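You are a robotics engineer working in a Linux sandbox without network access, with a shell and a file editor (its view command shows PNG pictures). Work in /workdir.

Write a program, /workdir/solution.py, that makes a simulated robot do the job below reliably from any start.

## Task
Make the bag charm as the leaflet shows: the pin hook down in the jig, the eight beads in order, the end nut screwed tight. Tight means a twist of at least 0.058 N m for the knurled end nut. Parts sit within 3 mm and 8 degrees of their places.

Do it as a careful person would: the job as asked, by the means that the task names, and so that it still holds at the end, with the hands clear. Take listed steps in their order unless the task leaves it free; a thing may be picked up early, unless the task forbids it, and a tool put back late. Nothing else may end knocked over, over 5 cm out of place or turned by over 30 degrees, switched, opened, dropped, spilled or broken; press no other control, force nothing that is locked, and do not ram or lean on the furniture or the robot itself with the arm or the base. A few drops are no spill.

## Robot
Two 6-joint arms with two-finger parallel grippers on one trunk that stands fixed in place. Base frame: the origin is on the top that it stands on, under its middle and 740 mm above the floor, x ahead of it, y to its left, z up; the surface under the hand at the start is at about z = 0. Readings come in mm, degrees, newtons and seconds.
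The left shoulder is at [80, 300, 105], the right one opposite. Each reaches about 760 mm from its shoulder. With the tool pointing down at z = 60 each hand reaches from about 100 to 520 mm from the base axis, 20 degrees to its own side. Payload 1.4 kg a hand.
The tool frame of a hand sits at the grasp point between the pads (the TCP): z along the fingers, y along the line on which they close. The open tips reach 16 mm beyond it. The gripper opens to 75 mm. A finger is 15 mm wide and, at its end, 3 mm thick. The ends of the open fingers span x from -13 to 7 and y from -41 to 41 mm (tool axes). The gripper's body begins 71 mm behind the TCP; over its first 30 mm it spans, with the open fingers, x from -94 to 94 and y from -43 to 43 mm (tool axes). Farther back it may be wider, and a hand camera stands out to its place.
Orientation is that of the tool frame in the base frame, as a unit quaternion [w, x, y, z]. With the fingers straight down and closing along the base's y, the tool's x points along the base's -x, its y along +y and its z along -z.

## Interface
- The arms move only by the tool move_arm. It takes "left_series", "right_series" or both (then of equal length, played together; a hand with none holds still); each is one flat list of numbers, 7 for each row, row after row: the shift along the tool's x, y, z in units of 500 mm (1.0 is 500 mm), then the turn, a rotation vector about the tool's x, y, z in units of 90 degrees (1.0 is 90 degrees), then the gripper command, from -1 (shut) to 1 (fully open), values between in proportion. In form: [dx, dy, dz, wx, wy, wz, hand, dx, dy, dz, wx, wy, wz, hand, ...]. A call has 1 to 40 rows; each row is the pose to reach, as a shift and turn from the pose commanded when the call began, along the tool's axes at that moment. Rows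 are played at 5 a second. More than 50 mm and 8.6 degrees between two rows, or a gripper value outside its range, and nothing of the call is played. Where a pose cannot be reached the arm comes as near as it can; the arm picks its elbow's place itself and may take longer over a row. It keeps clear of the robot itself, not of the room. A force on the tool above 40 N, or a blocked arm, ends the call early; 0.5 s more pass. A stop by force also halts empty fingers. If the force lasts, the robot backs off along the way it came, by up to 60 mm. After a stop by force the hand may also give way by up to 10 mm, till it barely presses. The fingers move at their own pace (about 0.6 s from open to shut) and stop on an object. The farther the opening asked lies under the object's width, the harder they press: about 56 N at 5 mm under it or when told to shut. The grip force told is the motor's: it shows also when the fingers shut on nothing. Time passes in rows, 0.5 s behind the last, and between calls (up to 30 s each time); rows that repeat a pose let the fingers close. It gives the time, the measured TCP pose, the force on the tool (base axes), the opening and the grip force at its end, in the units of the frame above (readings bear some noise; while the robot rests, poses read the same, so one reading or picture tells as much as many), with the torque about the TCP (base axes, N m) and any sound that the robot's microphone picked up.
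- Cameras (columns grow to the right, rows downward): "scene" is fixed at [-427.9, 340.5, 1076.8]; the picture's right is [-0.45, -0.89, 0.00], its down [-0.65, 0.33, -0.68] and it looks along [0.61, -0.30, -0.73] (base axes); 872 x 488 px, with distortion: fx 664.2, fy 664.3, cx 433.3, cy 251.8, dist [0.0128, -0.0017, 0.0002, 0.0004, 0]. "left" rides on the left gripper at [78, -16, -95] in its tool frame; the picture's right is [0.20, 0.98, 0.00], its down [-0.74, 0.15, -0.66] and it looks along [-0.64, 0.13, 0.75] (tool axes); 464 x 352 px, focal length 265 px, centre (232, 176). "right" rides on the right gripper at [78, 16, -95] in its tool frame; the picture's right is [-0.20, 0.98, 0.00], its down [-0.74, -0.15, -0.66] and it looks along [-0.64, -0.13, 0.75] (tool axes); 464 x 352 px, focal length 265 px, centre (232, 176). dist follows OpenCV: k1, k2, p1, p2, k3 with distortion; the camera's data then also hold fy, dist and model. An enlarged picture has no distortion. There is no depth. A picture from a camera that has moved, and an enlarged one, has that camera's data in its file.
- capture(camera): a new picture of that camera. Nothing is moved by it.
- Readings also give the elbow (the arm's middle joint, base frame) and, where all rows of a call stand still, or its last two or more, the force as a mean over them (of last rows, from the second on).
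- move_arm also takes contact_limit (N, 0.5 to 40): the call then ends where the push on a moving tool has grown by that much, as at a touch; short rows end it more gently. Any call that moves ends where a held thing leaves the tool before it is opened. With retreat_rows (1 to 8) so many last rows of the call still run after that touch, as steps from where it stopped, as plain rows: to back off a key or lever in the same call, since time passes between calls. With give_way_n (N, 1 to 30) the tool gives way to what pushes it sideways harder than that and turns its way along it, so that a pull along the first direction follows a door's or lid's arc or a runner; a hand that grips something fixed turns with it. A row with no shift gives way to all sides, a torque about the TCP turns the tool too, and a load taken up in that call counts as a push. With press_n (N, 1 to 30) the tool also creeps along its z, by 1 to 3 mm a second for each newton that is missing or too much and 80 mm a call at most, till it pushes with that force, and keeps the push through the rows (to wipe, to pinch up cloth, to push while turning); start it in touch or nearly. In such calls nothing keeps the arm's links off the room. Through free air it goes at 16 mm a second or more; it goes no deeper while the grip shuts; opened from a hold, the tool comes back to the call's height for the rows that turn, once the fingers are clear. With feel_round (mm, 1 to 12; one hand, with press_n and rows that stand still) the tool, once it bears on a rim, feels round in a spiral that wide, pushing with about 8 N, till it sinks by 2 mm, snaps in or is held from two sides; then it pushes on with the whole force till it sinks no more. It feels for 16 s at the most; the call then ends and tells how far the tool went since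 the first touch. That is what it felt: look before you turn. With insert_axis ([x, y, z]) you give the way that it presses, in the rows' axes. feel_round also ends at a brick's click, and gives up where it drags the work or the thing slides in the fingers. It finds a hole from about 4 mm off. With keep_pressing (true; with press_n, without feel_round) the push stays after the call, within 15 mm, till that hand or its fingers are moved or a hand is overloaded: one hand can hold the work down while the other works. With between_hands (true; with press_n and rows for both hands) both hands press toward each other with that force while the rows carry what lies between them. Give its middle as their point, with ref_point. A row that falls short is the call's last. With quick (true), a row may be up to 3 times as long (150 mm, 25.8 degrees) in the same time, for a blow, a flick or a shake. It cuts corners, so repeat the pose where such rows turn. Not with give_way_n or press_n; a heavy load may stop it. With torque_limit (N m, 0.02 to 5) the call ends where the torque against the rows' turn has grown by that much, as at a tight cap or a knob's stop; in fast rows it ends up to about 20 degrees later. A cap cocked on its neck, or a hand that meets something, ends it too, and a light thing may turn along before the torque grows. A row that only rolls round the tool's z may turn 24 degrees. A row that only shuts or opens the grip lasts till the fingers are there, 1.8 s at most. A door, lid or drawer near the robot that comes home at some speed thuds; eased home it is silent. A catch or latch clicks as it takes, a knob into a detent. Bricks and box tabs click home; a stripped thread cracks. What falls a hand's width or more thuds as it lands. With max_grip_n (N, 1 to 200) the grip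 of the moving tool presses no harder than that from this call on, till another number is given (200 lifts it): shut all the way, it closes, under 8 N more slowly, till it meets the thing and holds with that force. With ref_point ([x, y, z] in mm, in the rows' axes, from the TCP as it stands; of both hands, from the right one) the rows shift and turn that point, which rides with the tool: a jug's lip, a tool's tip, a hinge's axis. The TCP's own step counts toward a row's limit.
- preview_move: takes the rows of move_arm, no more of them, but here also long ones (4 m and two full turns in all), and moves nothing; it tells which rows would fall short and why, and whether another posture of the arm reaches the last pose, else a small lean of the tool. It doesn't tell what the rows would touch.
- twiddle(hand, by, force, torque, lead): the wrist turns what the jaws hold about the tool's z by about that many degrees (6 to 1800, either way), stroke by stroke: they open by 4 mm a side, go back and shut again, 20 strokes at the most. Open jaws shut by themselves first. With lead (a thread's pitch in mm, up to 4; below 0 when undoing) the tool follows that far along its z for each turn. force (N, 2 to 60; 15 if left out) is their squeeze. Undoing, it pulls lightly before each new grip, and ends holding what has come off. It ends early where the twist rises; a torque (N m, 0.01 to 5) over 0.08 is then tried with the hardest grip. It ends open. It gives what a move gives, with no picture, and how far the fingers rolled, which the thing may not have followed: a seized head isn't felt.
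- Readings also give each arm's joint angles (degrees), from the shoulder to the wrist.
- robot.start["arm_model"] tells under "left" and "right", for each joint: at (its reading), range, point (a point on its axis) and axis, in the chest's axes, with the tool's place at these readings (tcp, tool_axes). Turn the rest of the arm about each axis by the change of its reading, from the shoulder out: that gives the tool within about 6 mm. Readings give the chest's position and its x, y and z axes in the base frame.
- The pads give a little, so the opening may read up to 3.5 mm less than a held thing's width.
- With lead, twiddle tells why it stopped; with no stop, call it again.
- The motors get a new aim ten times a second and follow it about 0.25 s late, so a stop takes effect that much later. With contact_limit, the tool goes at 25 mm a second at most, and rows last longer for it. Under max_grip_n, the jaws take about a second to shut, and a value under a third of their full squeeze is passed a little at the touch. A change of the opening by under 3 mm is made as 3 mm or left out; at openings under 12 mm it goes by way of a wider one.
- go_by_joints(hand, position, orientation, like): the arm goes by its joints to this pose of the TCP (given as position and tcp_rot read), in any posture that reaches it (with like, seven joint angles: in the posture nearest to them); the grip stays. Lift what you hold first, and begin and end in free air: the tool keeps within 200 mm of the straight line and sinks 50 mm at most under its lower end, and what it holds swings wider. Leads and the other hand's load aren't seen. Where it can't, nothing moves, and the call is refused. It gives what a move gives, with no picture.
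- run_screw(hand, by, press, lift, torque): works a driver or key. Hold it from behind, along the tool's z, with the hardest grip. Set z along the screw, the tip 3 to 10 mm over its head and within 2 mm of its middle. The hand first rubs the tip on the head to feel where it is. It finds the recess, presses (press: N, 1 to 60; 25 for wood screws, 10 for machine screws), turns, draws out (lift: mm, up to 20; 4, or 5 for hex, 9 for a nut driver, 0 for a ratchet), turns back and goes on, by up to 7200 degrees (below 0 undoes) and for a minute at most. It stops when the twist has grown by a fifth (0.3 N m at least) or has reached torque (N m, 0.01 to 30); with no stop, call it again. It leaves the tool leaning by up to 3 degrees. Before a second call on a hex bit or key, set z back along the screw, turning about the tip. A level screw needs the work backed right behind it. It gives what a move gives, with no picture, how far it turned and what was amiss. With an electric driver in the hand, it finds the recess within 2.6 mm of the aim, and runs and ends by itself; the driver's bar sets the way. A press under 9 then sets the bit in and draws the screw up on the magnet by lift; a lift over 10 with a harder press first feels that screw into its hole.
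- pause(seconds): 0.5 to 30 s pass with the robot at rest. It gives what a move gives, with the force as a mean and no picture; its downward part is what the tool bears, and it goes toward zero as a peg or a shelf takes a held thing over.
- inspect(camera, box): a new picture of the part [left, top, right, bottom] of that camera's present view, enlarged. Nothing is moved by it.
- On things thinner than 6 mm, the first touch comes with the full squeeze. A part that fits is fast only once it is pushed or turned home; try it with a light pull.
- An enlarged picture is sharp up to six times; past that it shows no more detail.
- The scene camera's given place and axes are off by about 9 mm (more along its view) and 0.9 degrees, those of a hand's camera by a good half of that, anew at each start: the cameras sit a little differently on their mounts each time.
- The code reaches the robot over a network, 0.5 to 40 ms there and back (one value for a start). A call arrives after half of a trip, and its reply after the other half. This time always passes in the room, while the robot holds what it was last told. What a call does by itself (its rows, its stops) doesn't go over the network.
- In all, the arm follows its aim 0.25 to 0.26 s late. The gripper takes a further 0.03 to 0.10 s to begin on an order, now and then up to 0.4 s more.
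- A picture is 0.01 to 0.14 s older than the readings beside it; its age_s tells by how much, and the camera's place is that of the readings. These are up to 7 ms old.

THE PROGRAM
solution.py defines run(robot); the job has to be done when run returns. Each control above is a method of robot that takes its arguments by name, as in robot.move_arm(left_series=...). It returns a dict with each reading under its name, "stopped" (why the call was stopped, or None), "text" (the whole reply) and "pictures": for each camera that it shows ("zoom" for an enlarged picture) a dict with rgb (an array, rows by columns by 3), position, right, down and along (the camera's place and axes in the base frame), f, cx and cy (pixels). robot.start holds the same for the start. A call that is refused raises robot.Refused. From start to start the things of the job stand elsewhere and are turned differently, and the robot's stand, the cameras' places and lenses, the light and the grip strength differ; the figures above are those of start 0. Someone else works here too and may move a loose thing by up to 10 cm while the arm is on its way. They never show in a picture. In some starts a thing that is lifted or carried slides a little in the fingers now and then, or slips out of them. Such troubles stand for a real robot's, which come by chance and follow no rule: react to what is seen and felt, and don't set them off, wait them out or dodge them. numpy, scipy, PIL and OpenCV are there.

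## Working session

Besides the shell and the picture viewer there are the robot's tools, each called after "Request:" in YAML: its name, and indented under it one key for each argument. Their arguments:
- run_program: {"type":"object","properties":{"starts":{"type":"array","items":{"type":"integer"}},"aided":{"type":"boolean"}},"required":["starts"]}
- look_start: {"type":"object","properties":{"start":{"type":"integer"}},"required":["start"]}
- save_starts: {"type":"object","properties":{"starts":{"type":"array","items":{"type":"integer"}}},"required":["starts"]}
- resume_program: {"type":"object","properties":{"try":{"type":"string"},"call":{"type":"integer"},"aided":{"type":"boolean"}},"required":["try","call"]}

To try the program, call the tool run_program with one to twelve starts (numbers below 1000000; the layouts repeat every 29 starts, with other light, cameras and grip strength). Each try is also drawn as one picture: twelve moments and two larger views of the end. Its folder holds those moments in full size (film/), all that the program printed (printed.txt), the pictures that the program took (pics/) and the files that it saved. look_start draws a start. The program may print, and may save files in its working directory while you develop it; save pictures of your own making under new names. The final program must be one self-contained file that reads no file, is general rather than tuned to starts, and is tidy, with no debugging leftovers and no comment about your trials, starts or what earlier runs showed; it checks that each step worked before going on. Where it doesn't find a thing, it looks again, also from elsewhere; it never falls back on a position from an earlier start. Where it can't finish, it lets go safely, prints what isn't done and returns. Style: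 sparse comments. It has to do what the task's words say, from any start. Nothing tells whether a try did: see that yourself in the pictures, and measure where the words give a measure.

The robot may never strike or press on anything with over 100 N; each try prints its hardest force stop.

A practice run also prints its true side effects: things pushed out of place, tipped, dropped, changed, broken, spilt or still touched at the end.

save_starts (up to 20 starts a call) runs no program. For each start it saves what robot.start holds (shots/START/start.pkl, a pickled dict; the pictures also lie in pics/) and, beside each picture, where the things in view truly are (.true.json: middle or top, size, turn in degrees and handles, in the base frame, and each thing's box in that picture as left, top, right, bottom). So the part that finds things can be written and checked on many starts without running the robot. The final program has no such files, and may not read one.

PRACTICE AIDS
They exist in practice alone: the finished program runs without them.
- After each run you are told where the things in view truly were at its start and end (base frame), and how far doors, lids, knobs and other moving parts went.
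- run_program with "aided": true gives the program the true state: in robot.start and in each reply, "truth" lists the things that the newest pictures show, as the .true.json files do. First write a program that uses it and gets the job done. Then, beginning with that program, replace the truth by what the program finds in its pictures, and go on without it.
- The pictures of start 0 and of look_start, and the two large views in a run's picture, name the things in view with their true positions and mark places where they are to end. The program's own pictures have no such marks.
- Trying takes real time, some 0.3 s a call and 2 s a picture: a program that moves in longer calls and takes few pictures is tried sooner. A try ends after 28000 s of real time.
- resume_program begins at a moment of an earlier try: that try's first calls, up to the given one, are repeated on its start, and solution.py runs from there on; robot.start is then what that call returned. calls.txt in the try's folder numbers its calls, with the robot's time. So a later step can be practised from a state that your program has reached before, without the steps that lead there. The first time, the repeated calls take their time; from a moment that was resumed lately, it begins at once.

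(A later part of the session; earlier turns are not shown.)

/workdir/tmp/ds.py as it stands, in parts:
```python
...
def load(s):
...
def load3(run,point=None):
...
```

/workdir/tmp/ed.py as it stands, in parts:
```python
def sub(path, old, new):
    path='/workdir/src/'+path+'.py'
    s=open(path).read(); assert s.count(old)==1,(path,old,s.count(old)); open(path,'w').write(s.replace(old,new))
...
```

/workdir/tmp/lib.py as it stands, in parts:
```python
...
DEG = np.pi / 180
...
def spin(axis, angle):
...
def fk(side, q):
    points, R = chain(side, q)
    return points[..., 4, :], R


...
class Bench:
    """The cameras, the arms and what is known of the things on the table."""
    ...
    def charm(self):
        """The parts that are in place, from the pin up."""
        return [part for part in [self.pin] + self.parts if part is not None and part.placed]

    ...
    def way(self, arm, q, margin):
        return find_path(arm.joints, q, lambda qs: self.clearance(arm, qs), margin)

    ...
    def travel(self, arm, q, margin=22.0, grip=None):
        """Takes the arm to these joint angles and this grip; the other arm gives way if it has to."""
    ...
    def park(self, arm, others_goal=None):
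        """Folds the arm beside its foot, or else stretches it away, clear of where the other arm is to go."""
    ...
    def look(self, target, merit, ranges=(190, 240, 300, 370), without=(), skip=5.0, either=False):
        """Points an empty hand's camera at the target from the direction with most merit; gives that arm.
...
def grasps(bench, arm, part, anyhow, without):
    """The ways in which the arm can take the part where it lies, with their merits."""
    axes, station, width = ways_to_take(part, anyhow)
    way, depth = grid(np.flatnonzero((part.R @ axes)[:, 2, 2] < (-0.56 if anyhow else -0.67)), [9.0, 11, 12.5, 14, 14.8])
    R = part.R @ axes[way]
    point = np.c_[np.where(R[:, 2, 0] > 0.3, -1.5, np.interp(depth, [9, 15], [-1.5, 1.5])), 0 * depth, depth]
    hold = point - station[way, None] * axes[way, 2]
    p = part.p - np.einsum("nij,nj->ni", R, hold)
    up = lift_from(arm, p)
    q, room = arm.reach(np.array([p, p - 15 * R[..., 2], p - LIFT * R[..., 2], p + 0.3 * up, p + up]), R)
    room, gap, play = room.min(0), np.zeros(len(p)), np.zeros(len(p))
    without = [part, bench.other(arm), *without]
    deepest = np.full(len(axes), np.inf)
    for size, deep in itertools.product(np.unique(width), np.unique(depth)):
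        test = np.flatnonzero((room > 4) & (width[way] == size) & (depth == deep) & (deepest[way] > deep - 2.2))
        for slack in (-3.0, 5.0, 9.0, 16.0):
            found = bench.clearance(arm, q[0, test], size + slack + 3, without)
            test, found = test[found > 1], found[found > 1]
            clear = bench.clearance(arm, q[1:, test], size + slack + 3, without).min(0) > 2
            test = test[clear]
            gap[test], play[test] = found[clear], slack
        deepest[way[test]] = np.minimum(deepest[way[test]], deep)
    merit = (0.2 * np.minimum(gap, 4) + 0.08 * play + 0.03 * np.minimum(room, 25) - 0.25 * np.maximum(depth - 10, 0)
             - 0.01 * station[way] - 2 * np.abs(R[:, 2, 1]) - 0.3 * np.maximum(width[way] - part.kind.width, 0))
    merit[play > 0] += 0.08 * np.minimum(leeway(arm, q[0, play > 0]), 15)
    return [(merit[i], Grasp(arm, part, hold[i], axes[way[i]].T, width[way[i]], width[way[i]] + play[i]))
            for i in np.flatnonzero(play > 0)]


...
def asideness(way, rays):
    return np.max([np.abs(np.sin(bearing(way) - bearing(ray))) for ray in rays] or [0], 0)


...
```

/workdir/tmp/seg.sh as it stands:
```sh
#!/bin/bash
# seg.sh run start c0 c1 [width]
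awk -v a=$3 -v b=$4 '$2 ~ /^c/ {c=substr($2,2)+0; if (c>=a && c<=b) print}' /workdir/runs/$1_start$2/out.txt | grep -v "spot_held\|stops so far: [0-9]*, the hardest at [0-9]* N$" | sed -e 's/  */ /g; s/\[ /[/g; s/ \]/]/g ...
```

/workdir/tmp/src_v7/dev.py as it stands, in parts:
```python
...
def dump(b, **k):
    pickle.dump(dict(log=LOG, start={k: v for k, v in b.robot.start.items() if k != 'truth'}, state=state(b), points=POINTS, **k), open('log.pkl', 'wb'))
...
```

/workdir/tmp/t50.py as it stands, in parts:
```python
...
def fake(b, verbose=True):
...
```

```bash
cd /workdir; for s in 214 227 208 230; do tail -12 runs/045_start$s/out.txt | cut -c1-180 | grep -v "TWIST\|MEAN\|nut_gap\|sweep"; done; python - <<'E'
import pickle
for s in (214,227,208,230):
    L=pickle.load(open(f'/workdir/runs/045_start{s}/log.pkl','rb'))['log']; print(s,len(L),[(e['n'],e['tag']) for e in L[-5:]])
E
```

```text
2027 c894 TRUTH charm [350 -20  93] y-1 t0 | purple [350 -19 133] y-11 t0 | knurled [350 -20 178] y-143 t0
2027 c894 checkpoint screw10
2030 c898   stance(1.80) -> ([350.21 -15.    32.9 ],arr)
2031 c900    plan(purple@[350.2 -16.  133.1] z[0. 0. 1.]) -> None
2031 c900   square_up(purple@[350.2 -16.  133.1] z[0. 0. 1.]) -> None
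2031 c900  straighten() -> None
2031 c900  park(left) -> None
2034 c901  park(right) -> None
2035 c902 TRUTH charm [350 -20  93] y-1 t0 | purple [350 -19 133] y-11 t0 | knurled [350 -20 178] y-143 t0
2035 c902 END rss 496.852 cpu 238.392345076
1878 c826 TRUTH charm [ 304 -191   93] y-47 t0 | purple [ 304 -191  133] y-56 t0 | knurled [ 304 -191  178] y74 t0
1878 c826 checkpoint screw10
1886 c833   stance(1.80) -> ([ 305.19 -190.66   33.74],arr)
1888 c835    plan(purple@[ 304.8 -191.6  133. ] z[ 0. -0.  1.]) -> None
1888 c835   square_up(purple@[ 304.8 -191.6  133. ] z[ 0. -0.  1.]) -> None
1888 c835  straighten() -> None
1891 c836  park(left) -> None
1893 c837  park(right) -> None
1894 c838 TRUTH charm [ 304 -191   93] y-47 t0 | purple [ 304 -191  133] y-56 t0 | knurled [ 304 -191  178] y74 t0
1894 c838 END rss 420.472 cpu 198.145614673
1961 c1046 TRUTH charm [280 100  93] y88 t0 | purple [281 100 133] y-97 t0 | knurled [280 100 178] y117 t0
1961 c1046 checkpoint screw10
1965 c1050   stance(1.80) -> ([282.22 100.46  33.28],arr)
1966 c1052    plan(purple@[281.8  99.9 133. ] z[ 0. -0.  1.]) -> None
1966 c1052   square_up(purple@[281.8  99.9 133. ] z[ 0. -0.  1.]) -> None
1966 c1052  straighten() -> None
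1968 c1053  park(left) -> None
1968 c1053  park(right) -> None
1969 c1054 TRUTH charm [280 100  93] y88 t0 | purple [281 100 133] y-97 t0 | knurled [280 100 178] y117 t0
1969 c1054 END rss 493.512 cpu 316.725463699
1828 c828 TRUTH charm [280   0  93] y88 t0 | purple [281   0 133] y-95 t0 | knurled [280   0 178] y-49 t0
1828 c828 checkpoint screw10
1831 c832   stance(1.80) -> ([281.56   1.69  33.8 ],arr)
1832 c834    plan(purple@[281.2   1.3 133. ] z[ 0. -0.  1.]) -> None
1832 c834   square_up(purple@[281.2   1.3 133. ] z[ 0. -0.  1.]) -> None
1832 c834  straighten() -> None
1834 c835  park(left) -> None
1834 c835  park(right) -> None
1835 c836 TRUTH charm [280   0  93] y88 t0 | purple [281   0 133] y-95 t0 | knurled [280   0 178] y-49 t0
1835 c836 END rss 504.14 cpu 200.976381968
214 305 [(300, 'anchored_view'), (301, 'anchored_view'), (302, 'gauged_view'), (303, 'anchored_view'), (304, 'gauged_view')]
227 332 [(327, 'gauged_view'), (328, 'anchored_view'), (329, 'gauged_view'), (330, 'anchored_view'), (331, 'gauged_view')]
208 383 [(378, 'anchored_view'), (379, 'anchored_view'), (380, 'gauged_view'), (381, 'anchored_view'), (382, 'gauged_view')]
230 302 [(297, 'anchored_view'), (298, 'anchored_view'), (299, 'gauged_view'), (300, 'anchored_view'), (301, 'gauged_view')]
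```

```bash
cd /workdir/tmp; export OMP_NUM_THREADS=1 OPENBLAS_NUM_THREADS=1; ./seg.sh 045 208 575 770 170 | grep -v "  go \|permitted\|park\|stance\|TRUTH\|checkpoint\|STEP\|straighten\|square_up\|let_go\|recover\|handy" | head -60; grep -c permitted ../runs/045_start208/out.txt; grep permitted ../runs/045_start208/out.txt | awk '{print $NF}' | uniq -c
```

```text
 916 c576 plan(gold@[125.2 275.3 4.5] z[0. -0. 1.]) -> None
 925 c590 plan(gold@[125.2 275.3 4.5] z[0. -0. 1.]) -> None
 925 c590 restage(gold@[125.2 275.3 4.5] z[0. -0. 1.]) TROUBLE the gold part cannot be reached
 925 c590 MISHAP thread the gold part cannot be reached
 938 c599 examine(gold@[125.2 275.3 4.5] z[0. -0. 1.]) -> True
 939 c599 plan(gold@[129.1 273.8 4.5] z[0. -0. 1.]) -> None
 943 c599 plan(gold@[129.1 273.8 4.5] z[0. -0. 1.]) -> None
 950 c600 plan(gold@[129.1 273.8 4.5] z[0. -0. 1.]) -> None
 960 c605 plan(gold@[129.1 273.8 4.5] z[0. -0. 1.]) -> None
 973 c622 plan(gold@[129.1 273.8 4.5] z[0. -0. 1.]) -> None
 973 c622 restage(gold@[129.1 273.8 4.5] z[0. -0. 1.]) TROUBLE the gold part cannot be reached
 973 c622 MISHAP thread the gold part cannot be reached
 985 c631 examine(gold@[129.1 273.8 4.5] z[0. -0. 1.]) -> True
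 986 c631 plan(gold@[128.9 273.5 4.5] z[0. -0. 1.]) -> None
 991 c631 plan(gold@[128.9 273.5 4.5] z[0. -0. 1.]) -> None
 997 c632 plan(gold@[128.9 273.5 4.5] z[0. -0. 1.]) -> None
1005 c638 plan(gold@[128.9 273.5 4.5] z[0. -0. 1.]) -> None
1016 c657 plan(gold@[128.9 273.5 4.5] z[0. -0. 1.]) -> None
1016 c657 restage(gold@[128.9 273.5 4.5] z[0. -0. 1.]) TROUBLE the gold part cannot be reached
1016 c657 MISHAP thread the gold part cannot be reached
1024 c663 plan(purple@[281.8 99.9 133.] z[0. -0. 1.]) -> None
1028 c666 examine(gold@[128.9 273.5 4.5] z[0. -0. 1.]) -> True
1029 c666 plan(gold@[129.9 275.9 4.5] z[0. -0. 1.]) -> None
1032 c666 plan(gold@[129.9 275.9 4.5] z[0. -0. 1.]) -> None
1041 c667 plan(gold@[129.9 275.9 4.5] z[0. -0. 1.]) -> None
1049 c670 plan(gold@[129.9 275.9 4.5] z[0. -0. 1.]) -> None
1059 c687 plan(gold@[129.9 275.9 4.5] z[0. -0. 1.]) -> None
1059 c687 restage(gold@[129.9 275.9 4.5] z[0. -0. 1.]) TROUBLE the gold part cannot be reached
1059 c687 MISHAP thread the gold part cannot be reached
1072 c696 examine(gold@[129.9 275.9 4.5] z[0. -0. 1.]) -> True
1073 c696 plan(gold@[128.9 273. 4.5] z[0. -0. 1.]) -> None
1075 c696 plan(gold@[128.9 273. 4.5] z[0. -0. 1.]) -> None
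1081 c697 plan(gold@[128.9 273. 4.5] z[0. -0. 1.]) -> None
1092 c704 plan(gold@[128.9 273. 4.5] z[0. -0. 1.]) -> None
1103 c723 plan(gold@[128.9 273. 4.5] z[0. -0. 1.]) -> None
1103 c723 restage(gold@[128.9 273. 4.5] z[0. -0. 1.]) TROUBLE the gold part cannot be reached
1103 c723 MISHAP thread the gold part cannot be reached
1110 c728 plan(purple@[281.8 99.9 133.] z[0. -0. 1.]) -> None
1115 c731 examine(gold@[128.9 273. 4.5] z[0. -0. 1.]) -> True
1116 c731 plan(gold@[126.4 272.8 4.5] z[0. 0. 1.]) -> None
1118 c731 plan(gold@[126.4 272.8 4.5] z[0. 0. 1.]) -> None
1124 c732 plan(gold@[126.4 272.8 4.5] z[0. 0. 1.]) -> None
1131 c737 plan(gold@[126.4 272.8 4.5] z[0. 0. 1.]) -> None
1138 c753 plan(gold@[126.4 272.8 4.5] z[0. 0. 1.]) -> None
1138 c753 restage(gold@[126.4 272.8 4.5] z[0. 0. 1.]) TROUBLE the gold part cannot be reached
1138 c753 MISHAP thread the gold part cannot be reached
1145 c759 plan(purple@[281.8 99.9 133.] z[0. -0. 1.]) -> None
1148 c762 examine(gold@[126.4 272.8 4.5] z[0. 0. 1.]) -> True
1149 c762 plan(gold@[129.5 275.3 4.5] z[0. -0. 1.]) -> None
1151 c762 plan(gold@[129.5 275.3 4.5] z[0. -0. 1.]) -> None
1157 c763 plan(gold@[129.5 275.3 4.5] z[0. -0. 1.]) -> None
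1171 c768 plan(gold@[129.5 275.3 4.5] z[0. -0. 1.]) -> grasp(right hp[-1.5 0. 14.] axis[0.57 0. -0.82] open34)
137
    136 False
      1 True
```

```bash
cd /workdir/tmp; ./seg.sh 045 212 170 235 190 | grep -v " go "; echo; ./seg.sh 045 212 335 385 190 | grep -v " go \|TRUTH\|checkpoint\|STEP\|straighten\|square_up\|let_go\|recover\|stance"
```

```text
 250 c170 TRUTH charm [180 0 93] y90 t0
 250 c170 checkpoint stand_pin1
 250 c170 STEP thread gold
 254 c172 examine(gold@[409.7 -78.6 14.4] z[0. 0. 1.]) -> True
 256 c172 plan(gold@[413. -78.9 4.5] z[0. 0. 1.]) -> grasp(right hp[1.4 0. 14.8] axis[-0.5 0. -0.87] open34)
 260 c174 refit(gold@[413. -78.9 4.5] z[0. 0. 1.] (v116)) -> None
 262 c178 refit(gold@[415.2 -79.7 4.5] z[-0. -0. 1.] (v116,v117)) -> None
 265 c180 shut right 25 -> 17.0
 267 c182 take(grasp(right hp[1.4 0. 14.8] axis[-0.5 0. -0.87] open34)) -> None
 270 c183 carry(grasp(right hp[1.8 0.9 14.7] axis[-0.5 0. -0.87] open34)) -> (arr,[180.86 -2.04 90.06])
 274 c187 measure(grasp(right hp[1.8 0.9 14.7] axis[-0.5 0. -0.87] open34) [180.86 -2.04 184.06] 30 (,([180.86 -2.04 180.06],arr))) -> ([181.6 -5.4 196.2],arr)
 277 c190 measure(grasp(right hp[4.2 -0.5 13.3] axis[-0.49 -0. -0.87] open34) [180.86 -2.04 184.06] 30 (,([180.86 -2.04 180.06],arr))) -> ([181.59 -1.63 196.79],arr)
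 277 c190 align(grasp(right hp[1.8 0.9 14.7] axis[-0.5 0. -0.87] open34) [180.86 -2.04 196.56] arr [180.86 -2.04 184.06] 30 (,([180.86 -2.04 180.06],arr))) -> arr
 282 c195 measure(grasp(right hp[3.9 -0.9 13.3] axis[-0.51 -0. -0.86] open34) [180.86 -2.04 184.06] 30 (,([180.86 -2.04 180.06],arr))) -> ([180.45 -1.17 190.12],arr)
 286 c200 measure(grasp(right hp[4.1 -0.7 13.3] axis[-0.51 -0. -0.86] open34) [180.86 -2.04 184.06] 30 (,([180.86 -2.04 180.06],arr))) -> ([180.74 -1.82 189.9],arr)
 286 c200 align(grasp(right hp[3.9 -0.9 13.3] axis[-0.51 -0. -0.86] open34) [180.86 -2.04 189.56] arr [180.86 -2.04 184.06] 30 (,([180.86 -2.04 180.06],arr))) -> arr
 290 c202 lower(grasp(right hp[4. -1. 13.5] axis[-0.51 -0. -0.86] open34) ([180.86 -2.04 178.56],[180.86 -2.04 167.56]) arr) -> True
 292 c204 beside_pin(grasp(right hp[4. -1. 13.5] axis[-0.51 -0. -0.86] open34)) -> False
 349 c204 park(left arr) TROUBLE no clear way for the arm
 349 c204 MISHAP thread no clear way for the arm
 349 c204 STEP traced
 382 c205 TEXT move_arm heard: thud
 384 c207 let_go() -> None
 387 c208 park(left) -> None
 389 c209 park(right) -> None
 394 c213 stance(1.80) -> ([180.4 -2.34 33.8],arr)
 394 c213 straighten() -> None
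 394 c214 confirm(gold@[180.9 -2. 41.1] z[0. -0. 1.] 0.36) -> fit([180.5 -2. 40.9] z[-0. -0. 1.] s0.61 e68 sh1.00)
 394 c214 recover() -> None
 395 c215 TRUTH charm [180 0 93] y90 t0
 395 c215 checkpoint traced2
 395 c215 STEP thread teal
 398 c217 examine(teal@[419.5 -1. 10.3] z[0. 0. 1.]) -> True
 402 c217 plan(teal@[417.6 -0.9 10.] z[0. 0. 1.]) -> grasp(right hp[-0.5 0. 11.] axis[-0.5 0. -0.87] open33)
 405 c219 refit(teal@[417.6 -0.9 10.] z[0. 0. 1.] (v132)) -> None
 407 c223 refit(teal@[420.2 -1. 10.] z[-0. -0. 1.] (v132,v133)) -> None
 410 c227 shut right 25 -> 15.8
 412 c229 take(grasp(right hp[-0.5 0. 11.] axis[-0.5 0. -0.87] open33)) -> None
 416 c230 carry(grasp(right hp[-0.8 -0.5 11.2] axis[-0.49 0. -0.87] open33)) -> (arr,[180.86 -2.04 98.56])

 583 c336 lower(grasp(right hp[-0.3 0.3 9.8] axis[-0.49 -0.01 -0.87] open41) ([180.86 -2.04 185.56],[180.86 -2.04 160.56]) arr) -> True
 583 c337 beside_pin(grasp(right hp[-0.3 0.3 9.8] axis[-0.49 -0.01 -0.87] open41)) -> False
 590 c342 confirm(orange@[180.9 -2. 95.1] z[0. -0. 1.]) -> fit([180.6 -2.3 95.1] z[-0. -0.01 1.] s0.52 e41 sh1.00)
 594 c346 examine(white@[116.5 -20.6 8.9] z[0. 0. 1.]) -> True
 595 c346 plan(white@[117.1 -20.2 9.] z[0. 0. 1.]) -> grasp(left hp[-0.5 0. 11.] axis[-0.5 0. -0.87] open36)
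 599 c347 park(right [-1.26 -0.14 2.24 0.6 0.2 0.4]) -> None
 615 c347 park(right [-1.26 -0.14 2.24 0.6 0.2 0.4]) -> None
 652 c347 take(grasp(left hp[-0.5 0. 11.] axis[-0.5 0. -0.87] open36)) TROUBLE no clear way for the arm
 652 c347 MISHAP thread no clear way for the arm
 669 c348 park(left) -> None
 669 c348 park(right) -> None
 676 c354 examine(white@[117.1 -20.2 9.] z[0. 0. 1.]) -> True
 678 c354 plan(white@[116.9 -19.8 9.] z[0. -0. 1.]) -> grasp(left hp[-0.5 0. 11.] axis[-0.57 0. -0.82] open36)
 682 c355 park(right [-1.26 -0.23 2.36 0.47 0.18 0.31]) -> None
 718 c355 park(right [-1.26 -0.23 2.36 0.47 0.18 0.31]) -> None
 807 c355 take(grasp(left hp[-0.5 0. 11.] axis[-0.57 0. -0.82] open36)) TROUBLE no clear way for the arm
 807 c355 MISHAP thread no clear way for the arm
 807 c355 park(left) -> None
 807 c355 park(right) -> None
 832 c361 examine(white@[116.9 -19.8 9.] z[0. -0. 1.]) -> True
 835 c361 plan(white@[115.8 -20.7 9.] z[0. 0. 1.]) -> grasp(left hp[-0.5 0. 11.] axis[-0.42 0. -0.91] open36)
 839 c362 park(right [-1.31 -0.06 2.14 0.69 0.12 0.32]) -> None
 879 c362 park(right [-1.31 -0.06 2.14 0.69 0.12 0.32]) -> None
 993 c362 take(grasp(left hp[-0.5 0. 11.] axis[-0.42 0. -0.91] open36)) TROUBLE no clear way for the arm
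 993 c362 MISHAP thread no clear way for the arm
 993 c362 park(left) -> None
 993 c362 park(right) -> None
1016 c368 examine(white@[115.8 -20.7 9.] z[0. 0. 1.]) -> True
1018 c368 plan(white@[117.2 -20.1 9.] z[0. 0. 1.]) -> grasp(right hp[1.4 0. 14.8] axis[-0.5 0. -0.87] open36)
1061 c370 refit(white@[117.2 -20.1 9.] z[0. 0. 1.] (v181)) -> None
1064 c373 refit(white@[117.5 -20.6 9.] z[0. -0. 1.] (v181,v182)) -> None
1067 c376 shut right 25 -> 19.5
1069 c378 take(grasp(right hp[1.4 0. 14.8] axis[-0.5 0. -0.87] open36)) -> None
1073 c379 carry(grasp(right hp[0.8 -0.5 14.4] axis[-0.5 0. -0.86] open36)) -> (arr,[180.86 -2.04 116.56])
1082 c385 measure(grasp(right hp[0.8 -0.5 14.4] axis[-0.5 0. -0.86] open36) [180.86 -2.04 184.06] 30 (,([180.86 -2.04 180.06],arr))) -> ([179.84 -2.41 201.83],arr)
```

```bash
cd /workdir/tmp; cat t50.py; ./seg.sh 045 230 536 546 190; ./seg.sh 045 214 290 326 170 | grep -v "TRUTH\|checkpoint\|STEP\|straighten\|square_up\|let_go\|recover\|stance"; ./seg.sh 045 214 400 412 170
```

```text
from ds import *
def fake(b, verbose=True):
    PATHS=[]
    def play(self, joints, grip=None, **k):
        self.grip = self.grip if grip is None else grip
        PATHS.append((self, self.joints, np.array(joints), self.grip))
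        self.aim = fk(self.side, joints[-1]); r=dict(self.reading); x,y,z,w=Rotation.from_matrix(self.aim[1]).as_quat()
        r[self.side+'_position']=self.aim[0]; r[self.side+'_tcp_rot']=[w,x,y,z]; r[self.side+'_opening']=self.grip; r['text']=''; self.reading=r
    lib.Arm.play=play
    return PATHS
if __name__=='__main__':
    b,V=load3('032_186','thread2'); P=fake(b)
    arm=b.arms['left']; print(arm.joints/DEG, arm.pose[0], arm.grip, arm.opening)
    part=min([p for p in b.parts if p.kind.name=='teal'],key=lambda p:norm(p.p[:2]-[265,2]))
    t=time.time(); b.look(part.p,slanting([]),without=[part]); print(time.time()-t)
    for a,q0,J,g in P:
        print(a.side,len(J),g)
        if a is arm:
            for i,q in enumerate([q0]+list(J)):
                c,r=a.spheres(q,75); d=b.distance(c)-r; k=d.argmin()
                print(i,(q/DEG).round(0),a.pose_at(q)[0].round(0),'gap',d.min().round(1),k,c[k].round(0),'pin',(b.pin.distance(c)-r).min().round(1),'lee',leeway(a,q,b.other(a)).round(1))
 807 c536 take(grasp(left hp[0.2 0. 12.5] axis[-0.5 0. -0.87] open31)) -> None
 814 c537 carry(grasp(left hp[-0.6 -0.5 12.6] axis[-0.5 0. -0.87] open31)) -> (arr,[281.24 1.33 180.24])
 816 c539 go left [274.5 2.4 210.2] err [0.3 -0.1 0.6] F [-1.0, 1.8, -2.4] open 14.3
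 928 c544 measure(grasp(left hp[-0.6 -0.5 12.6] axis[-0.5 0. -0.87] open31) [281.24 1.33 184.04] 30 (,([281.24 1.33 180.04],arr))) TROUBLE no clear way for the arm
 928 c544 align(grasp(left hp[-0.6 -0.5 12.6] axis[-0.5 0. -0.87] open31) [281.24 1.33 199.54] arr [281.24 1.33 184.04] 30 (,([281.24 1.33 180.04],arr))) TROUBLE no clear way for the arm
 928 c544 MISHAP start_nut no clear way for the arm
 928 c544 STEP traced
 953 c545 handy_way(left [155.77 36.89 0.] nut@[352. -37. 8.5] z[-0. 0. 1.]) -> ([0.34 -0.94 -0.],1.00)
 953 c545 handy_way(right [155.77 -36.89 0.] nut@[352. -37. 8.5] z[-0. 0. 1.]) -> ([0.34 0.94 -0.],1.00)
 959 c546 carry(grasp(left hp[-0.6 -0.5 12.6] axis[-0.5 0. -0.87] open31)) -> (arr,[155.77 36.89 9.12])
 551 c293 confirm(teal@[350.2 -16. 55.6] z[0. 0. 1.]) -> fit([349.6 -16.2 55.7] z[-0. -0. 1.] s0.57 e45 sh1.00)
 556 c297 examine(white@[690.2 -60.8 19.] z[0. 0. 1.]) -> True
 557 c297 plan(white@[696.6 -55.3 9.] z[-0. -0. 1.]) -> grasp(right hp[-0.5 0. 11.] axis[-0.71 0. -0.71] open36)
 559 c299 refit(white@[696.6 -55.3 9.] z[-0. -0. 1.] (v153)) -> None
 561 c302 go right [678.7 -61.9 26.4] err [1.9 0.9 2.5] F [-6.2, -3.3, -0.7] open 36.0
 562 c303 refit(white@[696.3 -55.3 8.3] z[-0. -0. 1.] (v153,v154)) -> None
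 563 c304 STRAYED right 11.5 mm 1.4 deg rows 3 [21.83 66.47 32.98 28.55 2.04 0.72] [21.82 68.13 31.4 29.9 1.89 0.68]
 564 c305 STRAYED right 27.5 mm 4.3 deg rows 2 [21.72 69.48 27.12 29.92 1.71 0.6] [21.75 70.69 27.78 32.3 1.83 0.5]
 565 c306 STRAYED right 9.6 mm 1.9 deg rows 4 [21.9 62.23 40.99 27.76 1.94 0.64] [21.97 61.43 41.72 26. 2.05 0.88]
 565 c306 take(grasp(right hp[-0.5 0. 11.] axis[-0.71 0. -0.71] open36)) TROUBLE the arm is blocked
 565 c306 MISHAP thread the arm is blocked
 568 c309 park(left) -> None
 571 c310 park(right) -> None
 578 c317 examine(white@[699.5 -55.1 8.7] z[-0. -0. 1.]) -> True
 578 c317 plan(white@[696.8 -57.5 9.] z[-0. -0. 1.]) -> grasp(right hp[-0.5 0. 11.] axis[-0.71 0. -0.71] open36)
 580 c319 refit(white@[696.8 -57.5 9.] z[-0. -0. 1.] (v158)) -> None
 582 c322 go right [678.1 -60.8 26.2] err [-0.3 -0.3 -0.3] F [9.9, 4.0, -0.2] open 35.6
 583 c323 refit(white@[695.9 -54.8 8.1] z[-0. -0. 1.] (v158,v159)) -> None
 583 c324 STRAYED right 27.3 mm 3.7 deg rows 3 [22.05 66.96 29.17 29.36 3.43 2.42] [22.03 69.46 27.8 31.99 3.41 2.44]
 584 c325 take(grasp(right hp[-0.5 0. 11.] axis[-0.71 0. -0.71] open36)) TROUBLE the arm is blocked
 584 c325 MISHAP thread the arm is blocked
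 683 c400 go left [681.6 41. 23.3] err [-0.4 -0.2 0.5] F [-9.8, 3.2, 0.1] open 33.5
 685 c401 shut left 25 -> 23.6
 687 c403 take(grasp(left hp[1.4 0. 14.8] axis[-0.71 -0.33 -0.63] open34) None) -> None
 692 c404 carry(grasp(left hp[1.2 0.1 14.9] axis[-0.71 -0.33 -0.63] open34)) -> (arr,[256.6 162.34 13.05])
 694 c406 go left [255.6 173.2 23.3] err [0.3 -0.4 -0.3] F [-1.9, -0.6, -1.6] open 23.6
 696 c409 put_down(grasp(left hp[1.2 0.1 14.9] axis[-0.71 -0.33 -0.63] open34)) -> None
 696 c409 restage(orange@[692.7 41.4 11.6] z[-0. 0. 1.]) -> None
 730 c410 park(right [-0.58 -0.11 2.14 1.12 0.2 1.47]) -> None
 780 c410 examine(orange@[256.6 162.3 13.1] z[0. 0. 1.]) TROUBLE no clear way for the arm
 780 c410 MISHAP thread no clear way for the arm
 780 c410 STEP traced
 796 c412 let_go() -> None
```

```bash
cd /workdir; export OMP_NUM_THREADS=1 OPENBLAS_NUM_THREADS=1; grep -n "def joint_room" -B3 -A12 src/kin.py; sed -n 48,60p src/scene.py; PYTHONPATH=tmp python - <<'E'
from ed import *
sub('plan','for slack in (-3.0, 5.0, 9.0, 16.0):','for slack in (-3.0, 5.0, 9.0, 16.0)[part.placed:]:')
E
grep -n "placed" src/scene.py | head -4; ./build.sh tmp/lib.py; cd tmp; cat > t58.py <<'E'
from ds import *
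from t50 import fake
def put(arm,q,op=None):
    p,R=fk(arm.side,q); x,y,z,w=Rotation.from_matrix(R).as_quat(); arm.reading=dict(arm.reading); arm.aim=(p,R)
    arm.reading[arm.side+'_position']=p; arm.reading[arm.side+'_tcp_rot']=[w,x,y,z]
    if op is not None: arm.reading[arm.side+'_opening']=arm.grip=op
def at_call(run,point,call):
    b,V=load3(run,point); v=[v for v in V if v.e['call']<=call][-1]
    for arm,q,op in v.hands: put(arm,q,op)
    return b,V,v
CASES=[]
class Caught(Exception): pass
def record(b,name,action):
    P=fake(b); way=lib.Bench.way; got=[]
    def spy(self,arm,q,margin):
        path=way(self,arm,q,margin)
        if path is None:
            got.append((name,arm.side,q,margin,{s:(a.joints,a.opening,a.grip,a.load) for s,a in b.arms.items()})); raise Caught
        return path
    lib.Bench.way=spy
    try: action(); print(name,'no failure')
    except Caught: pass
    finally: lib.Bench.way=way
    return got
if __name__=='__main__':
    out=[]
    b,V,v=at_call('045_212','thread5',346); out+=[('045_212','thread5')+g for g in record(b,'white',lambda:b.travel(b.arms['left'],np.array([-1.26,-0.14,2.24,0.6,0.2,0.4]),grip=36))]
    b,V,v=at_call('045_212','thread5',354); out+=[('045_212','thread5')+g for g in record(b,'white2',lambda:b.travel(b.arms['left'],np.array([-1.31,-0.06,2.14,0.69,0.12,0.32]),grip=36))]
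    b,V,v=at_call('045_212','stand_pin1',204); out+=[('045_212','stand_pin1')+g for g in record(b,'park',lambda:b.park(b.arms['left']))]
    b,V,v=at_call('044_211','traced1',256); out+=[('044_211','traced1')+g for g in record(b,'park r',lambda:(b.park(b.arms['left']),b.park(b.arms['right'])))]
    b,V,v=at_call('045_230','thread9',544); b.arms['left'].load=np.array([[0,0,12,10.]])
    for k in range(3): out+=[('045_230','thread9')+g for g in record(b,'look%d'%k,lambda:b.look(np.array([281,1,184.]),lambda way:3*np.minimum(asideness(way,[spin(2,k*2.)@X]),.85)-2*np.abs(way[:,2]-.3),(190,240,300,370,440),b.charm(),12.))]
    for o in out: print(o[:4],(o[6][o[3]][0]/DEG).round(0),(o[4]/DEG).round(0),o[5])
    pickle.dump(out,open('cases.pkl','wb'))
E
time python t58.py
```

```text
137-    return q, joint_room(q)
138-
139-
140:def joint_room(q):
141-    low, high = np.array([[-148, -88, 24, -88, -88, -118], [148, 118, 175, 88, 88, 118]])
142-    return np.minimum(q / DEG - low, high - q / DEG).min(-1)
143-
144-
145-def gravity_load(side, q):
146-    """Rough torque of the arm's weight about each joint, in N m."""
147-    points, R = chain(side, q)
148-    q = np.asarray(q)
149-    across = spin(2, q[..., 0]) @ Y
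150-    wrist_axis = -spin(2, q[..., 0]) @ spin(1, q[..., 1:4].sum(-1) - np.pi) @ X
151-    axes = [across, across, across, wrist_axis, R[..., 2]]
152-    P = np.moveaxis(points, -2, 0)
CLUTTER_TOP = 85.0
WALL = 535.0        # how far behind the jig the wall runs, on the leaflet's side
JIG_BOXES = [(0, 0, 40, 25, JIG_TOP), (0, 0, 62, 13, 3), (-51, 0, 5, 5, 6), (51, 0, 5, 5, 6)]
REST_BOXES = [(0, 0, 65, 20, 6), (-50, 0, 5, 20, 25), (50, 0, 5, 20, 25)]


def coarse_spheres(side, q):
    centres, radii = arm_spheres(*chain(side, q), hand_spheres(side, 75))
    keep = (radii > 8) | (np.arange(len(radii)) % 5 == 0)
    return centres[..., keep, :], radii[keep]


def between_arms(side, q, others_q):
8:        self.placed = False
116:        return [part for part in [self.pin] + self.parts if part is not None and part.placed]
315:        The arm that is better placed is taken if it sees the target clearly, unless either is asked for.
look0 no failure
look1 no failure
look2 no failure
('045_212', 'thread5', 'white', 'left') [-61. -53. 118.  68.   6.   8.] [-72.  -8. 128.  34.  11.  23.] 22.0
('045_212', 'thread5', 'white2', 'left') [ 56. -19. 105.  83.  -3.  -1.] [-75.  -3. 123.  40.   7.  18.] 22.0
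('045_212', 'stand_pin1', 'park', 'left') [-100.  -39.  134.   60.  -30.  -40.] [ 56. -19. 105.  83.  -2.  -1.] 22.0
('044_211', 'traced1', 'park r', 'right') [ 38. -50. 149.  34. -34. -26.] [-60. -20. 105.  80.  -0.   1.] 22.0
real	1m43.272s
user	1m41.900s
sys	0m0.735s
```

```bash
cd /workdir; wc -l src/*.py; cat build.sh
```

```text
   191 src/arm.py
   125 src/calib.py
   105 src/dev.py
    37 src/devlib.py
    48 src/exp1.py
    29 src/exp10.py
    39 src/exp11.py
    32 src/exp12.py
    26 src/exp13.py
    14 src/exp14.py
    22 src/exp15.py
    13 src/exp16.py
    13 src/exp17.py
    23 src/exp2.py
    37 src/exp3.py
    24 src/exp4.py
    26 src/exp5.py
    24 src/exp6.py
    16 src/exp7.py
    25 src/exp8.py
    38 src/exp9.py
   283 src/find.py
    54 src/full.py
   702 src/job.py
   157 src/kin.py
    91 src/kin0.py
   293 src/plan.py
   329 src/scene.py
   328 src/shapes.py
   127 src/survey.py
   272 src/vision.py
    85 src/world.py
  3628 total
#!/bin/bash
# build.sh out extra...
out=$1; shift
cat $(for m in kin world arm vision shapes calib scene survey find plan job; do [ -f src/$m.py ] && echo src/$m.py; done) "$@" > $out
```

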